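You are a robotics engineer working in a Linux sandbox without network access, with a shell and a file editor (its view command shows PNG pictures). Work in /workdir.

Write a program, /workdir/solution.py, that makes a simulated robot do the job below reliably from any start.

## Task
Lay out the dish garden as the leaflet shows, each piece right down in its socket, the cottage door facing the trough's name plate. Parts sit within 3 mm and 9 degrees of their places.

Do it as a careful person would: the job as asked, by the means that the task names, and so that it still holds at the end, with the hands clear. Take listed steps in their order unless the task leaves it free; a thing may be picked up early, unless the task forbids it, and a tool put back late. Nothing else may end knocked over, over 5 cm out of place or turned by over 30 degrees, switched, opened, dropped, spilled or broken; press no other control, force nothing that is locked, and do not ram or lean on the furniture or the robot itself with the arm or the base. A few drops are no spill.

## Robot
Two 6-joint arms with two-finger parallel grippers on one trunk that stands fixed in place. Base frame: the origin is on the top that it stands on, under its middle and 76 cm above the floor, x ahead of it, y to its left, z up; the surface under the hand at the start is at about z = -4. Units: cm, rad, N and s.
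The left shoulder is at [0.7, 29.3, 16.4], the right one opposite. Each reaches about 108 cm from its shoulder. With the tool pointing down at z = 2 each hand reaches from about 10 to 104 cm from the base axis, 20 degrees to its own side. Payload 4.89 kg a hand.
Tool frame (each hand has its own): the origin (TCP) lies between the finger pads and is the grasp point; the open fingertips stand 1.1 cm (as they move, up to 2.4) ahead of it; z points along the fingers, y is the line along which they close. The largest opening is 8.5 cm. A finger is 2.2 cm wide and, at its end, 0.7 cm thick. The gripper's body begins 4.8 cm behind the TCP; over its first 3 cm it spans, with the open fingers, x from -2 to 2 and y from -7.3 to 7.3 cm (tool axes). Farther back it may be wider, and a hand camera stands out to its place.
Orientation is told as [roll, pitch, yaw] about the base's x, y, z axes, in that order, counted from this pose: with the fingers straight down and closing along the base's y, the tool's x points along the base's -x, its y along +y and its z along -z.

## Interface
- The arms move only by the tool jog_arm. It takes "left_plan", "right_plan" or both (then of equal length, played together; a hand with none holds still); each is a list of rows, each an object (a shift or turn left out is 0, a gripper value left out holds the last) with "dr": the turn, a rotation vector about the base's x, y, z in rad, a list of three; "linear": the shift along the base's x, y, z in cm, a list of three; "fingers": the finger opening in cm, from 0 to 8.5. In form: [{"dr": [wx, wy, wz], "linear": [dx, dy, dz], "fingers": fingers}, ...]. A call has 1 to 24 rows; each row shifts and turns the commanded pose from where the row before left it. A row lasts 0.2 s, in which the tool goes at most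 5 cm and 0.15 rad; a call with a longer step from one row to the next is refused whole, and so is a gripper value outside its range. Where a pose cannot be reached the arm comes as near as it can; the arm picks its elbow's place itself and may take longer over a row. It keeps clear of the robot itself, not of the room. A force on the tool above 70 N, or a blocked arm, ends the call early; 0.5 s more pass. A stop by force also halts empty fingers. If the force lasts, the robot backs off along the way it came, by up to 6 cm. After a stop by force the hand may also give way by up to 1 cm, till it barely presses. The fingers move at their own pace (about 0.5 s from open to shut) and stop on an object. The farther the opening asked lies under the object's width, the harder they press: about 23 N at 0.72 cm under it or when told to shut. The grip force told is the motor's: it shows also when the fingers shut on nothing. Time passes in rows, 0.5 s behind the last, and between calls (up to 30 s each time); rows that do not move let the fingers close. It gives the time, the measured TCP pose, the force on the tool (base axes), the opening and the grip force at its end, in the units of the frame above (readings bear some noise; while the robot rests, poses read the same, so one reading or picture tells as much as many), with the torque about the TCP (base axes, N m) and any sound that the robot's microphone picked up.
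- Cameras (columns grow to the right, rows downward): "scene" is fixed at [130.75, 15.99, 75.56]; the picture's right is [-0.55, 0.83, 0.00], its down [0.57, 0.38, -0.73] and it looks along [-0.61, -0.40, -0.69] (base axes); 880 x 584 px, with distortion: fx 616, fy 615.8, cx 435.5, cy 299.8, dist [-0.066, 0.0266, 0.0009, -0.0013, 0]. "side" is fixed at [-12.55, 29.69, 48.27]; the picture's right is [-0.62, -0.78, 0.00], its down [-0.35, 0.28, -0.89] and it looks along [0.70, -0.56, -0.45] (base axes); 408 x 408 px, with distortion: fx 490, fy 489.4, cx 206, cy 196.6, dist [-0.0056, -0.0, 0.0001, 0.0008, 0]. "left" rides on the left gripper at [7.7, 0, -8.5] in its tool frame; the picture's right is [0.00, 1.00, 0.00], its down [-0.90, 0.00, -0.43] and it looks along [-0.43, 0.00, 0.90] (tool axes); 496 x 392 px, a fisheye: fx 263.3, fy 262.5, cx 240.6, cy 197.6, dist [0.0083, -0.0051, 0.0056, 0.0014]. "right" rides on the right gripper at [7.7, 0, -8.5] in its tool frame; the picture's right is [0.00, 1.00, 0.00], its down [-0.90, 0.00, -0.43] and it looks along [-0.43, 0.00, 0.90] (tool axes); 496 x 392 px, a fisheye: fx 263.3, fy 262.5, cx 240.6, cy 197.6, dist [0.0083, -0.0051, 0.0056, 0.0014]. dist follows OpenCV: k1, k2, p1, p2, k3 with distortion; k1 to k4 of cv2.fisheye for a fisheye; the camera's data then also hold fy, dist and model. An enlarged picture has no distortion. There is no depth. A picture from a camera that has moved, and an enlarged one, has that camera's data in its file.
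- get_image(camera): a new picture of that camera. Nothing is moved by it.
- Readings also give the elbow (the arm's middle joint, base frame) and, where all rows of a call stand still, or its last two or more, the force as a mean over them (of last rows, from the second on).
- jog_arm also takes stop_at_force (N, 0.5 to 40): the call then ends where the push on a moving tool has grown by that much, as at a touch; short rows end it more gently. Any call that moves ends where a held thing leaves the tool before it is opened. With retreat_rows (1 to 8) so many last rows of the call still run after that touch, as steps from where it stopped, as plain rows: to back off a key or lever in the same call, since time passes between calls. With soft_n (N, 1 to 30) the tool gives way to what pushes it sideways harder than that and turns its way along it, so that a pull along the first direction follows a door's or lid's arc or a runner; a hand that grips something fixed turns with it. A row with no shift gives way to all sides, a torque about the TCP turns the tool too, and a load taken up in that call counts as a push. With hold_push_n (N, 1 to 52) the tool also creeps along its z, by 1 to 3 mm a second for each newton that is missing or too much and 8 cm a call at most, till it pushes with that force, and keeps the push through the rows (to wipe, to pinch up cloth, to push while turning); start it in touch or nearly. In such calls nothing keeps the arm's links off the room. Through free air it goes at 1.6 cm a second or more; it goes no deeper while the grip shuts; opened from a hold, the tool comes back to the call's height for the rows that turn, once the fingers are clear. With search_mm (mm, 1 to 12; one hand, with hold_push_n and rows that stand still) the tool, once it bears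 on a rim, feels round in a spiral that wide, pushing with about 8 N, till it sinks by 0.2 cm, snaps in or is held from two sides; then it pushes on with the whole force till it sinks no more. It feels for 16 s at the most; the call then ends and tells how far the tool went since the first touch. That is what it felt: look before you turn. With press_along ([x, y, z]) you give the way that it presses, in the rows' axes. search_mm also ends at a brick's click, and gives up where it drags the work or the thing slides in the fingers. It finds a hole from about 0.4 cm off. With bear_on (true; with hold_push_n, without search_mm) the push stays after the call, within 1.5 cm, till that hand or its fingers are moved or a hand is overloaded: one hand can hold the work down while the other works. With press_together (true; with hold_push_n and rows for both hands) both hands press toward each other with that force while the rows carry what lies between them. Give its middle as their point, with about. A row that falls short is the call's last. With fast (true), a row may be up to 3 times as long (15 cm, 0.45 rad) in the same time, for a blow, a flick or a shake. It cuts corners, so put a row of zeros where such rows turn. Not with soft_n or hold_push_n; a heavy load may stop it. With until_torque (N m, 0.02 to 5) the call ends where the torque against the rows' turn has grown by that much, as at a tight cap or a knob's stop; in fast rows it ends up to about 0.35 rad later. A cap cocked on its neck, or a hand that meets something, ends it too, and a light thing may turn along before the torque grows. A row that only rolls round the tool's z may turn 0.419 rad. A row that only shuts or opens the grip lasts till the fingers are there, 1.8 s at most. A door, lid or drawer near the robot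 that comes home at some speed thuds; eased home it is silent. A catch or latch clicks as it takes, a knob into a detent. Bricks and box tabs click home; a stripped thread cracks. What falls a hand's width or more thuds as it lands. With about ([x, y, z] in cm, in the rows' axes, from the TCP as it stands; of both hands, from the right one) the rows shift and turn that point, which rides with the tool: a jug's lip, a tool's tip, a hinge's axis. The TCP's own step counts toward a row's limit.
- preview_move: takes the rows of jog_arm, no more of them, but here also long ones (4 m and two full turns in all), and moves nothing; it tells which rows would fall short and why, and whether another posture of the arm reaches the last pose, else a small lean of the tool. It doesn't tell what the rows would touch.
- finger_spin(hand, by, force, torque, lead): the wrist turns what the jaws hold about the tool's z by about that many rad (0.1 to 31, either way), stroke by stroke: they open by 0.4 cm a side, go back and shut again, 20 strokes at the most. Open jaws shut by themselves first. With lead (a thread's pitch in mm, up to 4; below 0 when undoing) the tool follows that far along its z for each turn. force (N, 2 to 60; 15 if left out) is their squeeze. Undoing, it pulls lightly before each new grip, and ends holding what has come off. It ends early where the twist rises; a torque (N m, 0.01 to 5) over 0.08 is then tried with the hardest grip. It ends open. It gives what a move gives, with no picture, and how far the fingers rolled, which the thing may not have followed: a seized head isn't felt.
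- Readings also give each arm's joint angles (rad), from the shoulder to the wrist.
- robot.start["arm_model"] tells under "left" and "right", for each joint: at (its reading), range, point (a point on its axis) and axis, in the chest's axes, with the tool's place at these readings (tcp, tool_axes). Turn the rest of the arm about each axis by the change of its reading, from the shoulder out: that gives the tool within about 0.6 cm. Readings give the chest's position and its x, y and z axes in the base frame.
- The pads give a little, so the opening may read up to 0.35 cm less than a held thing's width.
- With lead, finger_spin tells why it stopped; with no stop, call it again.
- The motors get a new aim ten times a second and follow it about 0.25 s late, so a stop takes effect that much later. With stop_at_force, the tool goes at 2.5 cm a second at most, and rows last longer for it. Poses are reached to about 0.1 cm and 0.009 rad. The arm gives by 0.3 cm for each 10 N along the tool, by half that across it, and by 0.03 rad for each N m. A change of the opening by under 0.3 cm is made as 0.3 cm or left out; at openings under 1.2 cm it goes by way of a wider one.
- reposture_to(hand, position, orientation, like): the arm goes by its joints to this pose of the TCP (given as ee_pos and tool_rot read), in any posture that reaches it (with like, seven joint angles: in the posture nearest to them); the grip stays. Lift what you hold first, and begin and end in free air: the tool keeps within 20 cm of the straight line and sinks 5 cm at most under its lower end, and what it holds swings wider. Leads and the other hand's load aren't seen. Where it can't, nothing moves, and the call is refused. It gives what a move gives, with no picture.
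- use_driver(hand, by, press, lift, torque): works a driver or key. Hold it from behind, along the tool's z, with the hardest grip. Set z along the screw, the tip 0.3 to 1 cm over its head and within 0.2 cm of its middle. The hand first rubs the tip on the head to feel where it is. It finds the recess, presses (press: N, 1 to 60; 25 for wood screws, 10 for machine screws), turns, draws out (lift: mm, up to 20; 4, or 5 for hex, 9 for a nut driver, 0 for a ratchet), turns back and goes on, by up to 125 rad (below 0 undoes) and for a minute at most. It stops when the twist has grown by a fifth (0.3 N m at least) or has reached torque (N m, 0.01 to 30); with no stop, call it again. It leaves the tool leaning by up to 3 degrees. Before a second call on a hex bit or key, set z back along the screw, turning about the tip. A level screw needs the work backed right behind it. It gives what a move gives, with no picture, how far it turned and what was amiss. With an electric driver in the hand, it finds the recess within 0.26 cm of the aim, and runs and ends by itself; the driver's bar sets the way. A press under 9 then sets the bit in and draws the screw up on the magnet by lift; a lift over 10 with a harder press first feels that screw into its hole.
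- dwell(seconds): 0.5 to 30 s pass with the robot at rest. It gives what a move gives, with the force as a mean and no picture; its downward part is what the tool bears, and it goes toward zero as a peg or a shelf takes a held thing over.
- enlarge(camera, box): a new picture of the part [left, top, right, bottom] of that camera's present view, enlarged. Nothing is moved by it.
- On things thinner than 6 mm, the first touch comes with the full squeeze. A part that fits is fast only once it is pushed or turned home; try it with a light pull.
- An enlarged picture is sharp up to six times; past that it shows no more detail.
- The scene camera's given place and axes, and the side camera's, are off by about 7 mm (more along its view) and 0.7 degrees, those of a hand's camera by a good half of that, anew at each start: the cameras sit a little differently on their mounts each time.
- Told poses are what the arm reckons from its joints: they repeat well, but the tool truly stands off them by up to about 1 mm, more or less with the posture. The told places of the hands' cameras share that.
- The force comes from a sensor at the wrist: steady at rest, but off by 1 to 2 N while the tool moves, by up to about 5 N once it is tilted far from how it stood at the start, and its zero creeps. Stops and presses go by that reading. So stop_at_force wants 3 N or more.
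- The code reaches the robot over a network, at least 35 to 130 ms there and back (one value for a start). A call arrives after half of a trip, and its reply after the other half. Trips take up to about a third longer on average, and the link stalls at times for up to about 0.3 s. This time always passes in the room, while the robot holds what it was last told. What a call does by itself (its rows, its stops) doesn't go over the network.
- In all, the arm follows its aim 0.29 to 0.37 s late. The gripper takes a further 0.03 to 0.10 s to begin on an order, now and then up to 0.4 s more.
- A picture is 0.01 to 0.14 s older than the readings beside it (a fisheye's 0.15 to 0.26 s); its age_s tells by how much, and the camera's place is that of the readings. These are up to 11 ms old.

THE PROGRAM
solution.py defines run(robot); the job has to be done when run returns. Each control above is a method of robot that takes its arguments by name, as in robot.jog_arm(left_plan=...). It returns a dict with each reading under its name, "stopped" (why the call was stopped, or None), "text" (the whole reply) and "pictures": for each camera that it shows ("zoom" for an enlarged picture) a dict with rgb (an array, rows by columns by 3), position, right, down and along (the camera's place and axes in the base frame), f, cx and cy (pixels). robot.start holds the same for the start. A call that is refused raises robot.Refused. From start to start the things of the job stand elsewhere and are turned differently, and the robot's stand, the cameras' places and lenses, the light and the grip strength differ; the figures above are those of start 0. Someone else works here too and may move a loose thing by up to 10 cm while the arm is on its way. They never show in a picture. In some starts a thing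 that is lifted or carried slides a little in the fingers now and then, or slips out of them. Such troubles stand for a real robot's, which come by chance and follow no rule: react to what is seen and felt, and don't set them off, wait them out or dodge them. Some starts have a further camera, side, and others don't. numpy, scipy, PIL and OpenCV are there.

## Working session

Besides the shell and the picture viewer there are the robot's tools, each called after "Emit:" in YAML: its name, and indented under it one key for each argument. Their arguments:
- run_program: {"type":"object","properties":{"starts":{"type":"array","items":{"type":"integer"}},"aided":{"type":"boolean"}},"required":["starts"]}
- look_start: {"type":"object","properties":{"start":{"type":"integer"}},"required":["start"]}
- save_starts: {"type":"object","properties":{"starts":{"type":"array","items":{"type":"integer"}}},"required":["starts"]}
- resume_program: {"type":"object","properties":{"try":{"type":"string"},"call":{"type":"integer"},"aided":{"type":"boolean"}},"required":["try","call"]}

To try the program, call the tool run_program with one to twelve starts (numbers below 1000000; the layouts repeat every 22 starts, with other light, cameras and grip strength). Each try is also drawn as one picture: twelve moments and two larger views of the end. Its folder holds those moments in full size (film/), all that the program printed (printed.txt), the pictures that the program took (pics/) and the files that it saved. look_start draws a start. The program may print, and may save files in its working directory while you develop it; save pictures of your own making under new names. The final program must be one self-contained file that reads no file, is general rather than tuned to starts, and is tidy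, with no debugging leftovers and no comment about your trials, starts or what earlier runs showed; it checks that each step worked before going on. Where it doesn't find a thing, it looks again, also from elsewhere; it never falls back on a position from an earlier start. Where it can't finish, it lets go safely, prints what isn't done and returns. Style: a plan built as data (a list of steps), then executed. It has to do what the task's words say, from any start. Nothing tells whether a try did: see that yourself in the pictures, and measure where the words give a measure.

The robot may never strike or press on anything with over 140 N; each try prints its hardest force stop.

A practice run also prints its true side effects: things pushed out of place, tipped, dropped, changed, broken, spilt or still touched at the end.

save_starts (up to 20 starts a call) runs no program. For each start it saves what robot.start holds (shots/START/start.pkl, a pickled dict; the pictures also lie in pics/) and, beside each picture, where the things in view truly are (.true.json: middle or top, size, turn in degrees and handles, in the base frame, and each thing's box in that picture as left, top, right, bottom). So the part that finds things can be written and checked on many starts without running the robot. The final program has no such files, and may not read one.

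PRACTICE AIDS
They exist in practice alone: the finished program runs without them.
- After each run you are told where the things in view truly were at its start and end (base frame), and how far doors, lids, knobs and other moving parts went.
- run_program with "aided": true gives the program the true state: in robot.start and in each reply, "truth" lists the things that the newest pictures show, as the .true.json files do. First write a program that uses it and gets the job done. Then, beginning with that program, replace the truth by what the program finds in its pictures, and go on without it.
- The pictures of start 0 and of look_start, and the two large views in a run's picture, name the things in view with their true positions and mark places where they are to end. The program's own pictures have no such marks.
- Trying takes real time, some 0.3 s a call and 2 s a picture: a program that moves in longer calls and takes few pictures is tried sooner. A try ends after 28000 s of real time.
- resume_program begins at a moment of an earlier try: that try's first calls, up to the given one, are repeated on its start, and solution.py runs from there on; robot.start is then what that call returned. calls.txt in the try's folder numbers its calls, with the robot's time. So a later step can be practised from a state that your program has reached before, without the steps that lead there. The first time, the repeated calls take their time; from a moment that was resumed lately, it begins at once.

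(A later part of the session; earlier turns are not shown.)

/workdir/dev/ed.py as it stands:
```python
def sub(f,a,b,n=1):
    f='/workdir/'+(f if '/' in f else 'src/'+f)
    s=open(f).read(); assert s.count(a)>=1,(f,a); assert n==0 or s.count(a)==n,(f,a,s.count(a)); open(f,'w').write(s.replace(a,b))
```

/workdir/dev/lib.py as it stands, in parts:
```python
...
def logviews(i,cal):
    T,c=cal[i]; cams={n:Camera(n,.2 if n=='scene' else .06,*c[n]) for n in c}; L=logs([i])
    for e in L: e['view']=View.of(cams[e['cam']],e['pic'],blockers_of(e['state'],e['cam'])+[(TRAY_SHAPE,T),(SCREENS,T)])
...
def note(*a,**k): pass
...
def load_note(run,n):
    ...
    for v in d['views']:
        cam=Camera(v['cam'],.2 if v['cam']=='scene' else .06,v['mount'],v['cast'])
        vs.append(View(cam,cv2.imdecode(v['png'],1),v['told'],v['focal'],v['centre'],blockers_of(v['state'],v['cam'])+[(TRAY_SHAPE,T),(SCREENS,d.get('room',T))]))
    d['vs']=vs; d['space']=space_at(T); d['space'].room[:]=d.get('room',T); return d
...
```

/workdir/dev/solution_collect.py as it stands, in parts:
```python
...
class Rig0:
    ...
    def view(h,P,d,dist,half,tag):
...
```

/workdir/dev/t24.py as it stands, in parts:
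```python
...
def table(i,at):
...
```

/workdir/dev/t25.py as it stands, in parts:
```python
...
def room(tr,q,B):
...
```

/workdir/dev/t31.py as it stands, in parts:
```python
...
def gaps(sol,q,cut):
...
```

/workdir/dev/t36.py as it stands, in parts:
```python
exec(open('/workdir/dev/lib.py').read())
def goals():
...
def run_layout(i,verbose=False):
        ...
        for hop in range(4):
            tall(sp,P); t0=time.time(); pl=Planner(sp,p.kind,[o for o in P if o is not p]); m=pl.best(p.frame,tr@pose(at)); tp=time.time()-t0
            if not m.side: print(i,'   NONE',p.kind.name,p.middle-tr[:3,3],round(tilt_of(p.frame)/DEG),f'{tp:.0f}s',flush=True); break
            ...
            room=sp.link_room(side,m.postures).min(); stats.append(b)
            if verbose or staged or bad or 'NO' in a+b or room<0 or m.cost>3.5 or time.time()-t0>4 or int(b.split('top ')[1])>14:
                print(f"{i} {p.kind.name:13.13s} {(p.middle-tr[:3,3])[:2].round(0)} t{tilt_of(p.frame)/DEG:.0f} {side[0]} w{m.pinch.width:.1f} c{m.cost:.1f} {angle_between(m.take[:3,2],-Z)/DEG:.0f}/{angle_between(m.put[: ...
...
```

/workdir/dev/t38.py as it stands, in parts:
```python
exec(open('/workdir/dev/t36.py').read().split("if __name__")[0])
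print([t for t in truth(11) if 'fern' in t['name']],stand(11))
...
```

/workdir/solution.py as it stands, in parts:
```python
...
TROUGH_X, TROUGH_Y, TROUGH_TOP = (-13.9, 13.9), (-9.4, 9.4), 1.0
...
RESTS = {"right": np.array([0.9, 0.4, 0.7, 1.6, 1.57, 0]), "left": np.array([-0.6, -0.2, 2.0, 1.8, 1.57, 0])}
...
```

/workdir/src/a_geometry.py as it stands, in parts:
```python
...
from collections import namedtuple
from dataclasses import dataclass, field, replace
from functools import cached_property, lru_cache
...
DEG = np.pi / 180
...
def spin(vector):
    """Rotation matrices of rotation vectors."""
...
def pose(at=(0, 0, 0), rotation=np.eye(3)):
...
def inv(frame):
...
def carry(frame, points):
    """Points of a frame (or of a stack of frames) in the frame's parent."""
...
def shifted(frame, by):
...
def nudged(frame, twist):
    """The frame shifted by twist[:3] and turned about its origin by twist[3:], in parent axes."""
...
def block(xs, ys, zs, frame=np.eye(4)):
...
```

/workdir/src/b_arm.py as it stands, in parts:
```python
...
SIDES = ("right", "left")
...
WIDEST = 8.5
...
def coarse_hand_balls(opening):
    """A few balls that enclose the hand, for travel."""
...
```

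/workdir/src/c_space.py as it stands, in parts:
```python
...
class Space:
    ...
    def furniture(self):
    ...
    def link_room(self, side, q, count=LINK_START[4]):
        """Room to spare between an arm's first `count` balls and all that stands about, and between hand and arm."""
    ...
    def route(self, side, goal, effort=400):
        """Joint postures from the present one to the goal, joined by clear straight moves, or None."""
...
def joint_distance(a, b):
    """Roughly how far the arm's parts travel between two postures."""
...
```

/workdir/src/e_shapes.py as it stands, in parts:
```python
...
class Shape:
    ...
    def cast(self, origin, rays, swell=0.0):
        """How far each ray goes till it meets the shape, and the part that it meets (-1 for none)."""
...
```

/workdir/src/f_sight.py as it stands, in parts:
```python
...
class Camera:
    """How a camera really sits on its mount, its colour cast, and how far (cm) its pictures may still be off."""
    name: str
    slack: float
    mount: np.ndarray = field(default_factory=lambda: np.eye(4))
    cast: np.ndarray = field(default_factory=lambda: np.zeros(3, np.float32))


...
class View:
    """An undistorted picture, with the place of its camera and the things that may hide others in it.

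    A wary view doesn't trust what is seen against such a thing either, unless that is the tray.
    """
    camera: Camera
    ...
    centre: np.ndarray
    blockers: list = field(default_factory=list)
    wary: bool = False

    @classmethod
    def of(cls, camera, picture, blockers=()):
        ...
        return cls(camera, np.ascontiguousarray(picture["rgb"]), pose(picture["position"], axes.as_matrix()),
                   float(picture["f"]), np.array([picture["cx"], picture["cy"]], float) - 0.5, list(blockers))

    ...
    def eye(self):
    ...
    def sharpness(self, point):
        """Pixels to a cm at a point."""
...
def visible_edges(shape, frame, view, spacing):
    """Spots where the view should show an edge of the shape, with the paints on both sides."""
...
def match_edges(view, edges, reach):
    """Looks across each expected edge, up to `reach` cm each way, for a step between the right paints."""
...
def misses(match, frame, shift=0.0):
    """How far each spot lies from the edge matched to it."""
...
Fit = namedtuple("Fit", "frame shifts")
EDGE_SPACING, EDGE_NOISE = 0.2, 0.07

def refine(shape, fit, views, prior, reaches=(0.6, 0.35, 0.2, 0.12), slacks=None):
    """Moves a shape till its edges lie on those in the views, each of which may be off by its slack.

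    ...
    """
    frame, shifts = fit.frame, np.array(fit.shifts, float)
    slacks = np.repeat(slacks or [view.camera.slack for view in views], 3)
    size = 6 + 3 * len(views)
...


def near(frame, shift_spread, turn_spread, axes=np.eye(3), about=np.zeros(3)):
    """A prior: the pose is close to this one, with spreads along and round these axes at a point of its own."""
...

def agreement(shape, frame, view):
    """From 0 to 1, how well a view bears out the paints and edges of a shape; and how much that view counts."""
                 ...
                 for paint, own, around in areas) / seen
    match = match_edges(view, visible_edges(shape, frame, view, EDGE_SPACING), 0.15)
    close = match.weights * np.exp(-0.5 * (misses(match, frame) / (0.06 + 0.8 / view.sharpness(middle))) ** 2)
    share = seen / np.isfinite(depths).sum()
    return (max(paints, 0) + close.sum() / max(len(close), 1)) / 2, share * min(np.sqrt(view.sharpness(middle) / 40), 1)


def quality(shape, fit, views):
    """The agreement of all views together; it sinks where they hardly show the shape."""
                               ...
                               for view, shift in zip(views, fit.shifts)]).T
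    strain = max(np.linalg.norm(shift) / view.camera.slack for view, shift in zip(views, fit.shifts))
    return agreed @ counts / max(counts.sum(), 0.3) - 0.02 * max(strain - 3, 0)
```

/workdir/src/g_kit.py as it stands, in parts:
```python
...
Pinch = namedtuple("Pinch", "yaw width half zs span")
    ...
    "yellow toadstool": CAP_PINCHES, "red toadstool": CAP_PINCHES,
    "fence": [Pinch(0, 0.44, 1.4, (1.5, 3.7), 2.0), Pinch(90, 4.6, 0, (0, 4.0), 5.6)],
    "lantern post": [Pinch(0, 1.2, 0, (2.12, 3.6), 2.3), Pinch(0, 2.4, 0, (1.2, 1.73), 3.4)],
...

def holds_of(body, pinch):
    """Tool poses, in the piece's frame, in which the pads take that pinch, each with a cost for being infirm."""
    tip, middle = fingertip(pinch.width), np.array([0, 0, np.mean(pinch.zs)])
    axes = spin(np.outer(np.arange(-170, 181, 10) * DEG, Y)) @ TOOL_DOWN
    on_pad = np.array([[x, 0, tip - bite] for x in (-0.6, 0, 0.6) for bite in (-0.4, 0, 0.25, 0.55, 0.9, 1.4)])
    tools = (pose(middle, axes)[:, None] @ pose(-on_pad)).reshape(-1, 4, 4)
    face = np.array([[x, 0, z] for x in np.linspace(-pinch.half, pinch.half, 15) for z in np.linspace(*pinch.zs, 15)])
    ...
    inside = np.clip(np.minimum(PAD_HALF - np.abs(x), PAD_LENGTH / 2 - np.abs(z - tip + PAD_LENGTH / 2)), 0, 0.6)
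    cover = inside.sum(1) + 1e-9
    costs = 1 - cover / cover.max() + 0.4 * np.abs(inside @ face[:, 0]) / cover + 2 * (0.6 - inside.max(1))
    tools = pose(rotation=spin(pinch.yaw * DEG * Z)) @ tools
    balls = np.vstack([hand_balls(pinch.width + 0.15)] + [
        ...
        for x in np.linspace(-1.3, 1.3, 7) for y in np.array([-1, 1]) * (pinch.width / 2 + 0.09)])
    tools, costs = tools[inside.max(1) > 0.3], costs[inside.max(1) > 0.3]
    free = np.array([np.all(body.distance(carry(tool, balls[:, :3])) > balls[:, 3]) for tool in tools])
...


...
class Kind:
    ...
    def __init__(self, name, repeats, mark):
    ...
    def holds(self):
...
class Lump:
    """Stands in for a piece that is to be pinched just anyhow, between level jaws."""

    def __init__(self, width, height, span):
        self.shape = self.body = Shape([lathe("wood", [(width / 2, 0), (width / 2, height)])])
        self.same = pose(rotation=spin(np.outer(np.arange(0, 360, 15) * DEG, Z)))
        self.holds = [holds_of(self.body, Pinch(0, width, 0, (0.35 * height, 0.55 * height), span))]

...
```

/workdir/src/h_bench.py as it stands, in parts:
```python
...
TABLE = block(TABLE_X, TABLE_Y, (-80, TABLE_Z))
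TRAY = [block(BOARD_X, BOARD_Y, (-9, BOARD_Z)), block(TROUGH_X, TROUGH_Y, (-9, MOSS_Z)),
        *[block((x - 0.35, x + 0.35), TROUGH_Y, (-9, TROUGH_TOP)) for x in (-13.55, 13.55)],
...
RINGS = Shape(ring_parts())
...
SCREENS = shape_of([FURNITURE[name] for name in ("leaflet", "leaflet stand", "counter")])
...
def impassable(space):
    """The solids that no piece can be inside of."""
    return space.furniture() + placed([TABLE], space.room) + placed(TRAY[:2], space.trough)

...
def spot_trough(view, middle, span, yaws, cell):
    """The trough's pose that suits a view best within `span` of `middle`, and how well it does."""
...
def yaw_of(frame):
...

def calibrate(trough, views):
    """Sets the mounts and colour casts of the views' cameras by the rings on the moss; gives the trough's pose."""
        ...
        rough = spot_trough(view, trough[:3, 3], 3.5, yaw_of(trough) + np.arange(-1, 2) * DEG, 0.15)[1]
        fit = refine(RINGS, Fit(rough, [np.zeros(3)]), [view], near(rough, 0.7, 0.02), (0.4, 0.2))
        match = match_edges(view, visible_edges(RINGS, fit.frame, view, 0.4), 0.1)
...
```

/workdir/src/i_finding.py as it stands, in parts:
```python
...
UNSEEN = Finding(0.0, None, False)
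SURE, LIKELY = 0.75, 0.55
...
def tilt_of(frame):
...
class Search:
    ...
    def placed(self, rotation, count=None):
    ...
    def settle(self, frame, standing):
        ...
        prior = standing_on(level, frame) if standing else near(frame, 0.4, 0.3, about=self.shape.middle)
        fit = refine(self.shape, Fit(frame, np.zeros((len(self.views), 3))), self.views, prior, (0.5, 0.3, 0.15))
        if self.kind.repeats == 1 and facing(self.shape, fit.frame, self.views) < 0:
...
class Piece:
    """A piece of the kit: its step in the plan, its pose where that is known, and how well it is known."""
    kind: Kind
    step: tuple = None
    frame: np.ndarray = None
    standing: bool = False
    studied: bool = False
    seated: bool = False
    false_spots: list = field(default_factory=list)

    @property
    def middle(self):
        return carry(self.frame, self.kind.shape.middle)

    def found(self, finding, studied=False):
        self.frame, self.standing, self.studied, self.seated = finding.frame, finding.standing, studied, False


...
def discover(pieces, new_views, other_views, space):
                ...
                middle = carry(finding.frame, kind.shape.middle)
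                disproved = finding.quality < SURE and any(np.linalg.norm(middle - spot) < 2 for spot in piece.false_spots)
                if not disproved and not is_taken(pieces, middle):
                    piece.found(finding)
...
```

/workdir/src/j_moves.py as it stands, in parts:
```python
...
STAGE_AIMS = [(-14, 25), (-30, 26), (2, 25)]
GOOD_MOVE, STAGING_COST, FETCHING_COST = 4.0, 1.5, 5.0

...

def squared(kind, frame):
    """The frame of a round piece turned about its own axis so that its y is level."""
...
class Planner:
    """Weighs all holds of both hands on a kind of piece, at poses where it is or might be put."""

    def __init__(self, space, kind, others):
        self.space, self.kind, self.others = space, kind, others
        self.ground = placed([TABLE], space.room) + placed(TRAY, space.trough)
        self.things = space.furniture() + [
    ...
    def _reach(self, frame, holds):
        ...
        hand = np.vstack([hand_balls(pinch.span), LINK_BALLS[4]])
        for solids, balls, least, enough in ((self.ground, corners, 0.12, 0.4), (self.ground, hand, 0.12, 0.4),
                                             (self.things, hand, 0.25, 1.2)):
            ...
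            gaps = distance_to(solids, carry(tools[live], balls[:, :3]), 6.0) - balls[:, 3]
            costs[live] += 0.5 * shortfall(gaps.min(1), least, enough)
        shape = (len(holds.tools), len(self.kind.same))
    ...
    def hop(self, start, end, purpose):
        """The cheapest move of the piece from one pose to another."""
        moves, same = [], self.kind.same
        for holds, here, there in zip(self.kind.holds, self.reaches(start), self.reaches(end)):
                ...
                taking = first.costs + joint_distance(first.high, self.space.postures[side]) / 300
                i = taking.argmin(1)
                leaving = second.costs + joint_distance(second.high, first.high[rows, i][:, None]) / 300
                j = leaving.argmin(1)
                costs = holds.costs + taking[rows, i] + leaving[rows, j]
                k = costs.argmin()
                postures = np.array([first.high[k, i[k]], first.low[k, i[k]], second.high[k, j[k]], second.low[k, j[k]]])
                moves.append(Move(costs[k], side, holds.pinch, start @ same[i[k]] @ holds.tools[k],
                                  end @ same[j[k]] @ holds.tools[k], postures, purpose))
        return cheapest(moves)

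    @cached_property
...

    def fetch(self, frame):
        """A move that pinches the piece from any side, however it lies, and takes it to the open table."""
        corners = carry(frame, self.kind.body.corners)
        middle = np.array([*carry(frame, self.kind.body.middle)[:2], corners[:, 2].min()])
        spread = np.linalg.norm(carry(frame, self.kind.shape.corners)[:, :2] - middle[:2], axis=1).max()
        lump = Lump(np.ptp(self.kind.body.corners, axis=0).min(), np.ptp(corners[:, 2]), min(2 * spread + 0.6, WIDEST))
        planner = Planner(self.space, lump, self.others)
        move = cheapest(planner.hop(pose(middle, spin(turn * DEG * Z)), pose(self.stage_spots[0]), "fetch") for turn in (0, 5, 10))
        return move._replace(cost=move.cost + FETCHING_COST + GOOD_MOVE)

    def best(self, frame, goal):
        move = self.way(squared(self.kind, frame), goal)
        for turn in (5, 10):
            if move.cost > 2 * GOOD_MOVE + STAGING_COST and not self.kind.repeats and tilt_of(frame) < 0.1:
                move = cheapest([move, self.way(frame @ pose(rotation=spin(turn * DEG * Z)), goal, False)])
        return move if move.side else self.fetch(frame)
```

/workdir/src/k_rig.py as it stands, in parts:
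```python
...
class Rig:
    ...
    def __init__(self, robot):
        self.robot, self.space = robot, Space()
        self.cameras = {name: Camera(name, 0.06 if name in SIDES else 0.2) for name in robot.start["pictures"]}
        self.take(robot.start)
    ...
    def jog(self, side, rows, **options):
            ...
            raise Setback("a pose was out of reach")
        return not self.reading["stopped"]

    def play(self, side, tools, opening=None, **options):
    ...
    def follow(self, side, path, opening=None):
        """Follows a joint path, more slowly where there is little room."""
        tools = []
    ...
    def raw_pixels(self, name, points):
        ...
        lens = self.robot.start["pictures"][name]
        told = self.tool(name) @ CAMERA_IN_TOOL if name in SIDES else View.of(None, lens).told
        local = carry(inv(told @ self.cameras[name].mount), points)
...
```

View /workdir/v/a.jpg

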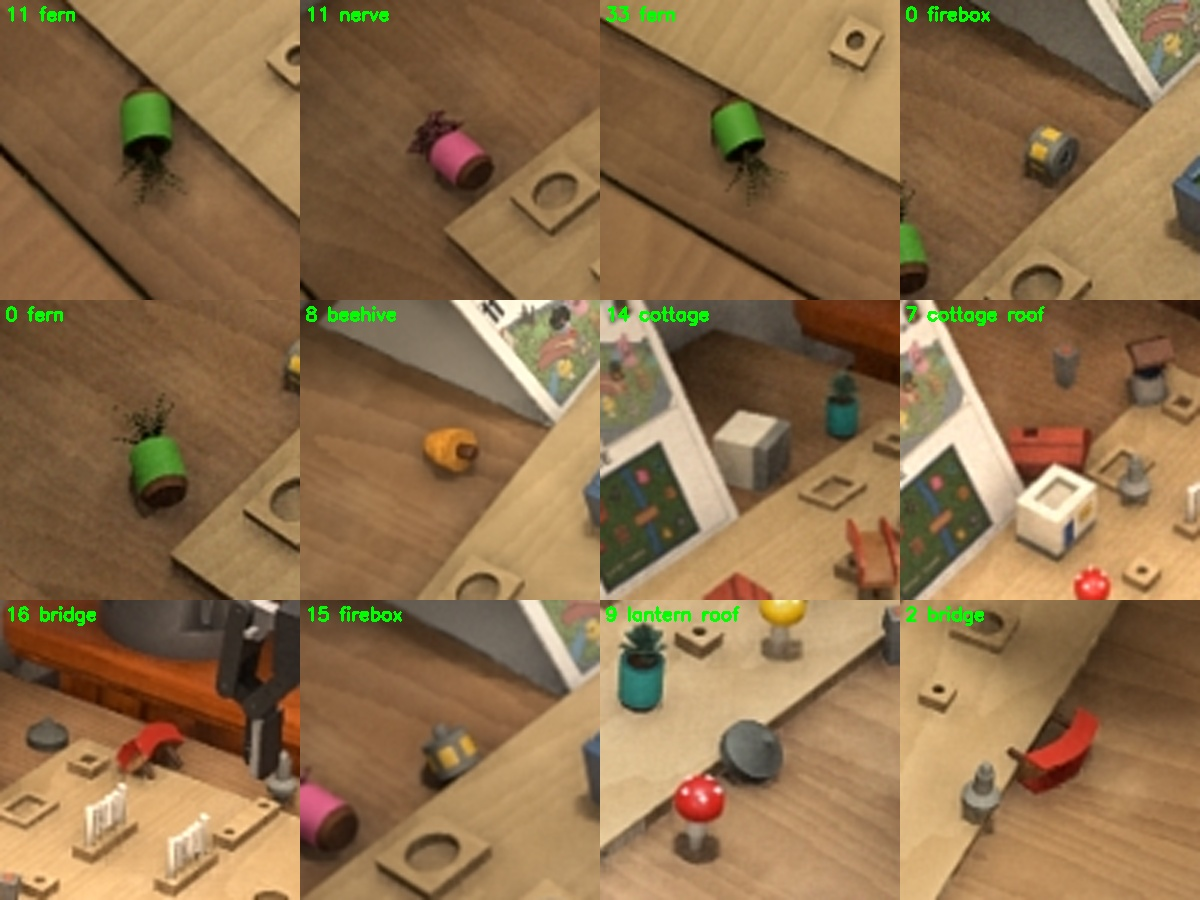

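```bash
cd /workdir && python - <<'E'
import sys; sys.path.insert(0,'dev')
from ed import sub
# ---- views carry their own slack
sub('f_sight.py','''    """How a camera really sits on its mount, its colour cast, and how far (cm) its pictures may still be off."""
    name: str
    slack: float
''','''    """How a camera really sits on its mount, and its colour cast."""
    name: str
''')
sub('f_sight.py','''    """An undistorted picture, with the place of its camera and the things that may hide others in it.

    A wary view doesn't trust what is seen against such a thing either, unless that is the tray.
    """''','''    """An undistorted picture, with the place of its camera, which may be off by about `slack`.

    Its blockers are the things that may hide others in it. A wary view doesn't trust what is seen
    against a blocker either, unless that is the tray.
    """''')
sub('f_sight.py','''    blockers: list = field(default_factory=list)
    wary''','''    blockers: list
    slack: float
    wary''')
sub('f_sight.py','''float(picture["f"]), np.array([picture["cx"], picture["cy"]], float) - 0.5, list(blockers))''',
'''float(picture["f"]), np.array([picture["cx"], picture["cy"]], float) - 0.5, list(blockers),
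                   0.06 if camera.name in SIDES else 0.2)''')
sub('f_sight.py','reaches=(0.6, 0.35, 0.2, 0.12), slacks=None):','reaches=(0.6, 0.35, 0.2, 0.12)):')
sub('f_sight.py','np.repeat(slacks or [view.camera.slack for view in views], 3)','np.repeat([view.slack for view in views], 3)')
sub('f_sight.py','np.linalg.norm(shift) / view.camera.slack','np.linalg.norm(shift) / max(view.slack, 0.06)')
sub('f_sight.py','''def refine(shape, fit, views, prior,''','''def refine(shape, frame, views, prior,''')
sub('f_sight.py','frame, shifts = fit.frame, np.array(fit.shifts, float)','shifts = np.zeros((len(views), 3))')
sub('f_sight.py','''    match = match_edges(view, visible_edges(shape, frame, view, EDGE_SPACING), 0.15)
    close = match.weights * np.exp(-0.5 * (misses(match, frame) / (0.06 + 0.8 / view.sharpness(middle))) ** 2)
    share''','''    close = edges_borne_out(shape, frame, view)
    share''')
sub('f_sight.py','''def agreement(shape''','''def edges_borne_out(shape, frame, view):
    """From 0 to 1, for each spot on the shape's visible edges, how well the view shows an edge there."""
    edges = visible_edges(shape, frame, view, EDGE_SPACING)
    match = match_edges(view, edges, 0.15)
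    return match.weights * np.exp(-0.5 * (misses(match, frame) / (0.06 + 0.8 / edges.scale)) ** 2)


def agreement(shape''')
open('src/f_sight.py','a').write('''

def level_fit(shape, frame, view, yaw_spread=0.002):
    """The pose of a shape that can only have slid a little, and the share of its edges that the view bears out."""
    prior = near(frame, np.array([0.4, 0.4, 0.04]), np.array([0.002, 0.002, yaw_spread]))
    best = frame, 0.0
    for start in 0.5 * np.array([0 * X, X, Y, -X, -Y]):
        fitted = refine(shape, shifted(frame, start), [replace(view, slack=0.01)], prior, (0.35, 0.2, 0.1)).frame
        close = edges_borne_out(shape, fitted, view)
        if (share := close.sum() / max(len(close), 25)) > best[1] + 0.02:
            best = fitted, share
        if share > 0.75:
            break
    return best


def registered(view, shape, frame):
    """The view moved sideways, so that it shows a shape where that is known to be."""
    fitted, share = level_fit(shape, frame, replace(view, blockers=[b for b in view.blockers if b[0] is not shape]))
    note("reg", view.camera.name, share, (fitted - frame)[:3, 3]) if False else REG.append((round(share, 2), (fitted - frame)[:2, 3].round(2).tolist()))  #DBG
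    return replace(view, told=shifted(view.told, (frame - fitted)[:3, 3]), slack=0.04) if share > 0.3 else view


REG = []  #DBG


def fit_about(shape, frame, views, axes, spreads, wide_spreads):
    """The pose and quality of a shape that should be within the spreads of this pose, along and round these axes.

    A pose within the wide spreads is taken only where it suits the views clearly better.
    """
    def fitted(start, spreads, reaches):
        prior = near(frame, np.array(spreads[:3]), np.array(spreads[3:]), axes, shape.middle)
        fit = refine(shape, start, views, prior, reaches)
        return fit.frame, quality(shape, fit, views), np.sum(prior(fit.frame) ** 2)

    close = fitted(frame, spreads, (0.4, 0.2, 0.12))
    middle = pose(carry(frame, shape.middle))
    twists = [np.zeros(6)] + [size * wide_spreads[k] * np.eye(6)[k] for k in range(6) if wide_spreads[k] > 0.12
                              for size in ((-1.5, 1.5) if close[1] > 0.6 else (-3, -1.5, 1.5, 3))]
    starts = [nudged(middle, np.r_[axes @ twist[:3], axes @ twist[3:]]) @ inv(middle) @ frame for twist in twists]
    wide = max((fitted(start, wide_spreads, (0.5, 0.3, 0.2, 0.12)) for start in starts), key=lambda fit: fit[1] - 0.005 * fit[2])
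    return (wide if wide[1] - 0.005 * wide[2] > close[1] + 0.04 else close)[:2]
''')
sub('h_bench.py','refine(RINGS, Fit(rough, [np.zeros(3)]), [view]','refine(RINGS, rough, [view]')
sub('h_bench.py','''def calibrate(''','''def track_trough(trough, view):
    """The trough's pose in a view of the place where it was, or None."""
    frame, share = level_fit(RINGS, trough, view, 0.02)
    REG.append(("track", round(share, 2)))  #DBG
    if share < 0.45:
        rough = spot_trough(view, trough[:3, 3], 12, yaw_of(trough) + np.arange(-30, 31, 1.5) * DEG, 0.25)[1]
        frame, share = level_fit(RINGS, rough, view, 0.02)
    return frame if share > 0.45 else None


def calibrate(''')
sub('h_bench.py','''placed([TABLE], space.room) + placed(TRAY[:2], space.trough)''','''placed([TABLE], space.room) + placed([TRAY[0], BELOW_SOCKETS], space.trough)''')
sub('h_bench.py','''TRAY = [block''','''BELOW_SOCKETS = block(TROUGH_X, TROUGH_Y, (-9, -0.4))
TRAY = [block''')
sub('i_finding.py','refine(self.shape, Fit(frame, np.zeros((len(self.views), 3))), self.views','refine(self.shape, frame, self.views')
sub('i_finding.py','''    """A piece of the kit: its step in the plan, its pose where that is known, and how well it is known."""
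    kind: Kind
    step: tuple = None
    frame: np.ndarray = None
    standing: bool = False
    studied: bool = False
    seated: bool = False
    false_spots: list = field(default_factory=list)
''','''    """A piece of the kit: its step in the plan, its pose where that is known, and how well it is known."""
    kind: Kind
    step: tuple = None
    frame: np.ndarray = None
    standing: bool = False
    quality: float = 0.0
    studied: bool = False
    seated: bool = False
    last_seen: np.ndarray = None
    rejected: list = field(default_factory=list)
    shunned: list = field(default_factory=list)
''')
sub('i_finding.py','''        self.frame, self.standing, self.studied, self.seated = finding.frame, finding.standing, studied, False
''','''        (self.quality, self.frame, self.standing), self.studied, self.seated = finding, studied, False

    def lost(self, near_spot):
        self.found(UNSEEN)
        self.last_seen = near_spot
''')
sub('i_finding.py','''                disproved = finding.quality < SURE and any(np.linalg.norm(middle - spot) < 2 for spot in piece.false_spots)
                if not disproved and not is_taken(pieces, middle):''','''                doubted = sum(np.linalg.norm(middle - spot) < 2 for spot, _ in piece.rejected)
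                if doubted <= (finding.quality > SURE) and not is_taken(pieces, middle):''')
# ---- holds
sub('g_kit.py','''def holds_of(body, pinch):''','''def holds_of(body, pinch, step=10):''')
sub('g_kit.py','np.arange(-170, 181, 10) * DEG, Y','np.arange(180, -180, -step) * DEG, Y')
sub('g_kit.py','''for bite in (-0.4, 0, 0.25, 0.55, 0.9, 1.4)])''','''for bite in (-0.4, 0, 0.25, 0.55, 0.9, 1.4)]
                      + [[x, 0, tip - 0.2] for x in (-0.9, 0.9)])''')
sub('g_kit.py','''    cover = inside.sum(1) + 1e-9
    costs = 1 - cover / cover.max() + 0.4 * np.abs(inside @ face[:, 0]) / cover + 2 * (0.6 - inside.max(1))
''','''    cover, deepest = inside.sum(1) + 1e-9, inside.max(1)
    costs = (1 - cover / cover.max() + 0.4 * np.abs(inside @ face[:, 0]) / cover
             + np.interp(deepest, (0.2, 0.3, 0.6), (2.2, 0.6, 0)))
''')
sub('g_kit.py','tools[inside.max(1) > 0.3], costs[inside.max(1) > 0.3]','tools[deepest > 0.19], costs[deepest > 0.19]')
sub('g_kit.py','Pinch(90, 4.6, 0, (0, 4.0), 5.6)],','Pinch(90, 4.6, 0, (0, 4.0), 5.6), Pinch(90, 4.6, 0, (3.2, 3.6), 5.6)],')
sub('g_kit.py','''    def __init__(self, width, height, span):''','''    def __init__(self, width, height, span, step):''')
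sub('g_kit.py','(0.35 * height, 0.55 * height), span))]','(0.35 * height, 0.55 * height), span), step)]')
# ---- planner
sub('j_moves.py','''    def __init__(self, space, kind, others):
        self.space, self.kind, self.others = space, kind, others
''','''    def __init__(self, space, kind, others, shunned):
        self.space, self.kind, self.others, self.shunned = space, kind, others, shunned
''')
sub('j_moves.py','''    """Weighs all holds of both hands on a kind of piece, at poses where it is or might be put."""''',
'''    """Weighs all holds of both hands on a kind of piece, at poses where it is or might be put.

    `shunned` lists the moves that have failed; holds like theirs cost more.
    """''')
sub('j_moves.py','''((self.ground, corners, 0.12, 0.4), (self.ground''','''((self.ground, corners, 0.01, 0.3), (self.ground''')
sub('j_moves.py','''            costs[live] += 0.5 * shortfall(gaps.min(1), least, enough)''','''            costs[live] += 0.7 * shortfall(gaps.min(1), least, enough)''')
sub('j_moves.py','''                i = taking.argmin(1)
''','''                for failed in self.shunned:
                    taking += 2.0 * (failed.side == side) * (joint_distance(first.low, failed.postures[1]) < 12)
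                i = taking.argmin(1)
''')
sub('j_moves.py','''                k = costs.argmin()
                postures = np.array([first.high[k, i[k]], first.low[k, i[k]], second.high[k, j[k]], second.low[k, j[k]]])
                moves.append(Move(costs[k], side, holds.pinch, start @ same[i[k]] @ holds.tools[k],
                                  end @ same[j[k]] @ holds.tools[k], postures, purpose))
        return cheapest(moves)
''','''                for k in np.argsort(costs)[:8]:
                    if costs[k] < best.cost:
                        postures = np.array([first.high[k, i[k]], first.low[k, i[k]], second.high[k, j[k]], second.low[k, j[k]]])
                        move = Move(costs[k] + self._detour(side, postures), side, holds.pinch,
                                    start @ same[i[k]] @ holds.tools[k], end @ same[j[k]] @ holds.tools[k], postures, purpose)
                        best = cheapest([best, move])
        return best

    def _detour(self, side, postures):
        """A cost for the way from taking to putting, by how far the straight move would cut into the furniture."""
        return np.clip(-self.space.link_room(side, np.linspace(postures[0], postures[2], 9)).min() / 7, 0, 1.5)
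''')
sub('j_moves.py','moves, same = [], self.kind.same','best, same = NO_MOVE, self.kind.same')
s=open('src/j_moves.py').read(); s=s[:s.index('    def fetch(self, frame):')]
s+='''    def fetch(self, frame):
        """A move that pinches the piece from any side, however it lies, and takes it to the open table."""
        corners = carry(frame, self.kind.body.corners)
        middle = np.array([*carry(frame, self.kind.body.middle)[:2], corners[:, 2].min()])
        spread = np.linalg.norm(carry(frame, self.kind.shape.corners)[:, :2] - middle[:2], axis=1).max()
        for step in (10, 2.5):
            lump = Lump(np.ptp(self.kind.body.corners, axis=0).min(), np.ptp(corners[:, 2]), min(2 * spread + 0.6, WIDEST), step)
            planner = Planner(self.space, lump, self.others, self.shunned)
            move = cheapest(planner.hop(pose(middle, spin(turn * DEG * Z)), pose(self.stage_spots[0]), "fetch")
                            for turn in np.arange(0, 15, min(step, 5)))
            if move.side:
                break
        return move

    def toward(self, frame, goal):
        move = self.way(squared(self.kind, frame), goal)
        for turn in (5, 10):
            if move.cost > 2 * GOOD_MOVE + STAGING_COST and not self.kind.repeats and tilt_of(frame) < 0.1:
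                move = cheapest([move, self.way(frame @ pose(rotation=spin(turn * DEG * Z)), goal, False)])
        return move if move.side else self.fetch(frame)

    def aside(self, frame):
        """A move that takes the piece to the open table as it is."""
        lowest = (self.kind.body.corners @ frame[2, :3]).min()
        move = cheapest(self.hop(frame, pose(spot - lowest * Z, frame[:3, :3]), "stage") for spot in self.stage_spots)
        return move if move.side else self.fetch(frame)

    def is_passable(self, move, frame):
        """Whether the arm finds its ways for a move, with the other arm at rest."""
        space, side = copy(self.space), move.side
        space.postures = {**RESTS, side: self.space.postures[side]}
        space.riding = {**self.space.riding, side: coarse_hand_balls(move.pinch.span)}
        if not space.route(side, move.postures[0], 80):
            return False
        space.postures[side], space.loaded = move.postures[0], side
        space.riding[side] = loaded_hand_balls(self.kind, move.pinch, inv(move.take) @ frame)
        return bool(space.route(side, move.postures[2], 80))

    def best(self, frame, goal=None):
        """The best passable move toward a goal, or just out of the way."""
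        for _ in range(6):
            move = self.aside(frame) if goal is None else self.toward(frame, goal)
            if not move.side or self.is_passable(move, frame):
                return move
            self.shunned.append(move)
        return NO_MOVE
'''
s=s.replace('GOOD_MOVE, STAGING_COST, FETCHING_COST = 4.0, 1.5, 5.0','GOOD_MOVE, STAGING_COST = 4.0, 1.5')
s=s.replace('''def squared(''','''def loaded_hand_balls(kind, pinch, grip):
    """The balls of a hand and of the piece that it holds; `grip` is the piece's pose in the tool's frame."""
    return np.vstack([coarse_hand_balls(pinch.width), [*carry(grip, kind.shape.middle), kind.shape.radius - 0.6]])


def squared(''')
open('src/j_moves.py','w').write(s)
sub('a_geometry.py','from dataclasses','from copy import copy\nfrom dataclasses')
# ---- rig
sub('k_rig.py','Camera(name, 0.06 if name in SIDES else 0.2)','Camera(name)')
sub('k_rig.py','View.of(None, lens).told','View.of(self.cameras[name], lens).told')
sub('k_rig.py','''        return not self.reading["stopped"]
''','''        if "left the tool" in (self.reading["stopped"] or ""):
            raise Setback("it slipped out of the fingers")
        return not self.reading["stopped"]
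''')
sub('k_rig.py','''more slowly where there is little room."""''','''more slowly with a load and where there is little room."""''')
sub('k_rig.py','0.4, 1)\n','0.4, 0.6 if side == self.space.loaded else 1)\n')
sub('dev/lib.py',"Camera(n,.2 if n=='scene' else .06,*c[n])","Camera(n,*c[n])")
sub('dev/lib.py',"Camera(v['cam'],.2 if v['cam']=='scene' else .06,v['mount']","Camera(v['cam'],v['mount']")
sub('dev/lib.py',"(SCREENS,d.get('room',T))]))","(SCREENS,d.get('room',T))],v.get('slack',.2 if v['cam']=='scene' else .06)))")
sub('dev/t36.py',"if o is not p]); m=","if o is not p],[]); m=")
sub('dev/t36.py',"if verbose or staged or bad or 'NO' in a+b or room<0 or m.cost>3.5 or time.time()-t0>4 or int(b.split('top ')[1])>14:","if verbose or m.purpose=='fetch' or bad or 'NO' in a+b or room<0 or m.cost>5.5 or time.time()-t0>6 or int(b.split('len ')[1].split('/')[0])>75:")
E
(python dev/t36.py 0 1 2 3 4 5 6 7 8 9 10 > dev/o1.txt 2>&1 & python dev/t36.py 11 12 13 14 15 16 17 18 19 20 21 > dev/o2.txt 2>&1; wait); cat dev/o1.txt dev/o2.txt | grep -v cpu; grep -h cpu dev/o1.txt dev/o2.txt | tr '\n' ';'
```

```text
0 fern          [ 23. -21.] t85 r w2.4 c6.8 29/20 stage 90 room 0.2  carry n3 len 59/56 top 11 2+0s
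0 chimney       [-44.  -4.] t0 r w1.4 c2.8 20/20  room 1.1  carry n4 len 95/52 top 14 1+1s
0 red toadstool [-57.  -5.] t163 r w2.5 c6.4 53/20 stage 90 room 1.7  carry n4 len 54/53 top 10 3+0s
0 firebox       [ 14. -19.] t90 r w2.3 c6.8 18/10 stage 90 room 0.4  carry n3 len 55/52 top 14 3+0s
1 cottage       [-38. -20.] t0 r w3.6 c2.6 10/10  room 0.7  carry n4 len 101/49 top 16 1+1s
2 cottage       [-31. -13.] t0 r w3.6 c1.7 0/0  room 1.1  carry n4 len 94/41 top 12 1+1s
2 chimney       [-41. -18.] t0 r w1.4 c2.6 20/20  room 1.1  carry n4 len 102/50 top 14 1+1s
2 beehive       [ 26. -17.] t0 r w2.6 c3.3 40/40  room -0.0  carry n4 len 42/39 top 14 0+0s
2 well          [-50.  -8.] t0 r w2.6 c2.4 30/30  room 0.1  carry n4 len 78/55 top 13 1+0s
3 chimney       [-51. -20.] t0 r w1.4 c3.1 40/40  room 2.3  carry n4 len 76/60 top 16 1+0s
4 cottage       [-38. -21.] t0 r w4.6 c2.9 0/0  room 2.2  carry n4 len 98/49 top 16 1+0s
5 cottage roof  [-22. -12.] t0 r w4.4 c3.7 10/10  room -0.3  carry n4 len 96/32 top 15 1+1s
6 nerve plant   [ 12. -20.] t0 r w2.4 c7.4 20/20 stage 0 room 1.3  carry n3 len 51/50 top 10 1+1s
6 cottage roof  [-41. -18.] t0 r w5.4 c2.5 20/20  room 0.1  carry n4 len 91/51 top 10 1+1s
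6 chimney       [-21.  -2.] t0 r w1.4 c2.5 20/20  room 0.3  carry n4 len 95/29 top 13 1+1s
6    NONE firebox [ 29.5  -14.83  -2.8 ] 0 6s
7 cottage       [-31. -13.] t0 r w3.6 c1.9 0/0  room 2.1  carry n4 len 86/41 top 12 1+0s
7 cottage roof  [-38. -18.] t9 r w5.4 c3.4 12/10  room 2.2  carry n3 len 102/50 top 15 1+0s
7 chimney       [-46. -22.] t0 r w1.4 c3.2 20/20  room 2.3  carry n4 len 89/56 top 17 1+1s
8 cottage roof  [-53.  -6.] t9 r w5.4 c3.3 37/30  room 1.1  carry n4 len 110/61 top 12 1+1s
8 beehive       [ 13. -21.] t106 r w2.6 c7.3 20/30 stage 90 room 0.3  carry n3 len 57/52 top 14 2+1s
10 cottage       [-39. -21.] t0 r w3.6 c2.3 0/0  room 2.2  carry n4 len 98/51 top 15 1+1s
10 cottage roof  [-32. -11.] t0 r w5.4 c2.2 10/10  room 2.0  carry n4 len 77/41 top 11 1+1s
11 nerve plant   [ 23. -20.] t87 r w2.4 c1.4 40/40 fetch 87 room 1.6  carry n4 len 58/56 top 11 4+0s
11    NONE fern [29.39  6.73 -2.81] 86 5s
12 cottage       [-41. -21.] t0 r w3.6 c2.4 0/0  room 2.3  carry n4 len 99/52 top 16 1+1s
13 bridge        [-55. -18.] t0 l w2.4 c2.4 40/40  room -0.1  carry n4 len 57/54 top 14 1+1s
14 cottage       [-40. -20.] t90 r w3.6 c1.3 30/30 fetch 90 room 1.1  carry n3 len 53/51 top 10 5+0s
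14 cottage roof  [-21.  -7.] t0 r w4.4 c3.6 10/10  room -0.3  carry n4 len 98/31 top 13 1+1s
14 beehive       [ 7. 23.] t106 r w2.6 c7.6 46/60 stage 0 room -0.7  carry n4 len 31/19 top 15 1+0s
15 nerve plant   [ 22. -20.] t87 r w2.4 c6.0 22/70 stage 0 room 1.0  carry n4 len 56/55 top 11 1+1s
15 cottage roof  [-39. -21.] t0 r w5.4 c2.8 0/0  room 1.9  carry n4 len 98/51 top 14 1+1s
15 chimney       [-49. -19.] t0 r w1.4 c3.0 30/30  room 2.2  carry n4 len 82/58 top 16 1+1s
16 cottage       [-39. -21.] t0 r w3.6 c2.6 0/0  room 2.3  carry n4 len 98/51 top 16 1+0s
16 bridge        [-51.  -9.] t51 l w6.2 c7.1 23/20 stage 90 room -0.6  carry n3 len 53/51 top 13 2+0s
18 cottage       [-40. -21.] t0 r w4.6 c2.2 10/10  room 2.2  carry n4 len 91/51 top 14 1+0s
18 lantern post  [-57.  14.] t107 l w2.4 c5.7 57/50 stage 0 room 1.8  carry n3 len 46/45 top 9 1+0s
18 lantern post  [-14.  25.] t0 l w1.2 c0.9 10/10  room 5.1  carry n3 len 78/19 top 19 2+1s
19 fern          [ 26. -20.] t0 r w2.4 c2.4 40/40  room -0.3  carry n3 len 28/27 top 10 0+0s
19 cottage       [-40. -21.] t0 r w3.6 c2.2 30/30  room 0.2  carry n4 len 92/51 top 13 1+1s
19 chimney       [-27. -11.] t0 r w1.4 c2.3 0/0  room 1.5  carry n4 len 89/35 top 13 1+1s
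19 well          [-22.  -4.] t0 r w3.0 c1.4 10/10  room 0.8  carry n4 len 79/28 top 15 1+0s
19 firebox       [29. -9.] t0 r w2.3 c3.4 30/30  room -0.6  carry n3 len 40/39 top 13 1+0s
20 cottage       [-39. -18.] t0 r w3.6 c2.2 10/10  room 0.5  carry n4 len 110/49 top 15 1+1s
20 beehive       [-4. 23.] t106 r w2.6 c5.5 6/10 stage 90 room 4.6  carry n3 len 10/9 top 10 2+0s
20 red toadstool [-25.  -9.] t0 r w2.5 c1.9 10/10  room 1.9  carry n4 len 79/38 top 15 2+0s
21 cottage       [-40. -21.] t0 r w4.6 c2.8 0/0  room 2.3  carry n4 len 98/51 top 16 1+1s
21 cottage roof  [-31. -12.] t0 r w5.4 c2.2 10/10  room 2.0  carry n4 len 76/40 top 11 1+0s
0 cpu 23 detours 15;1 cpu 15 detours 9;2 cpu 17 detours 12;3 cpu 14 detours 10;4 cpu 16 detours 7;5 cpu 21 detours 13;6 cpu 22 detours 10;7 cpu 15 detours 7;8 cpu 20 detours 10;9 cpu 14 detours 13;10 cpu 21 detours 11;11 cpu 25 detours 12;12 cpu 15 detours 9;13 cpu 15 detours 10;14 cpu 21 detours 13;15 cpu 20 detours 11;16 cpu 20 detours 13;17 cpu 18 detours 9;18 cpu 18 detours 12;19 cpu 20 detours 14;20 cpu 18 detours 10;21 cpu 20 detours 13;
```

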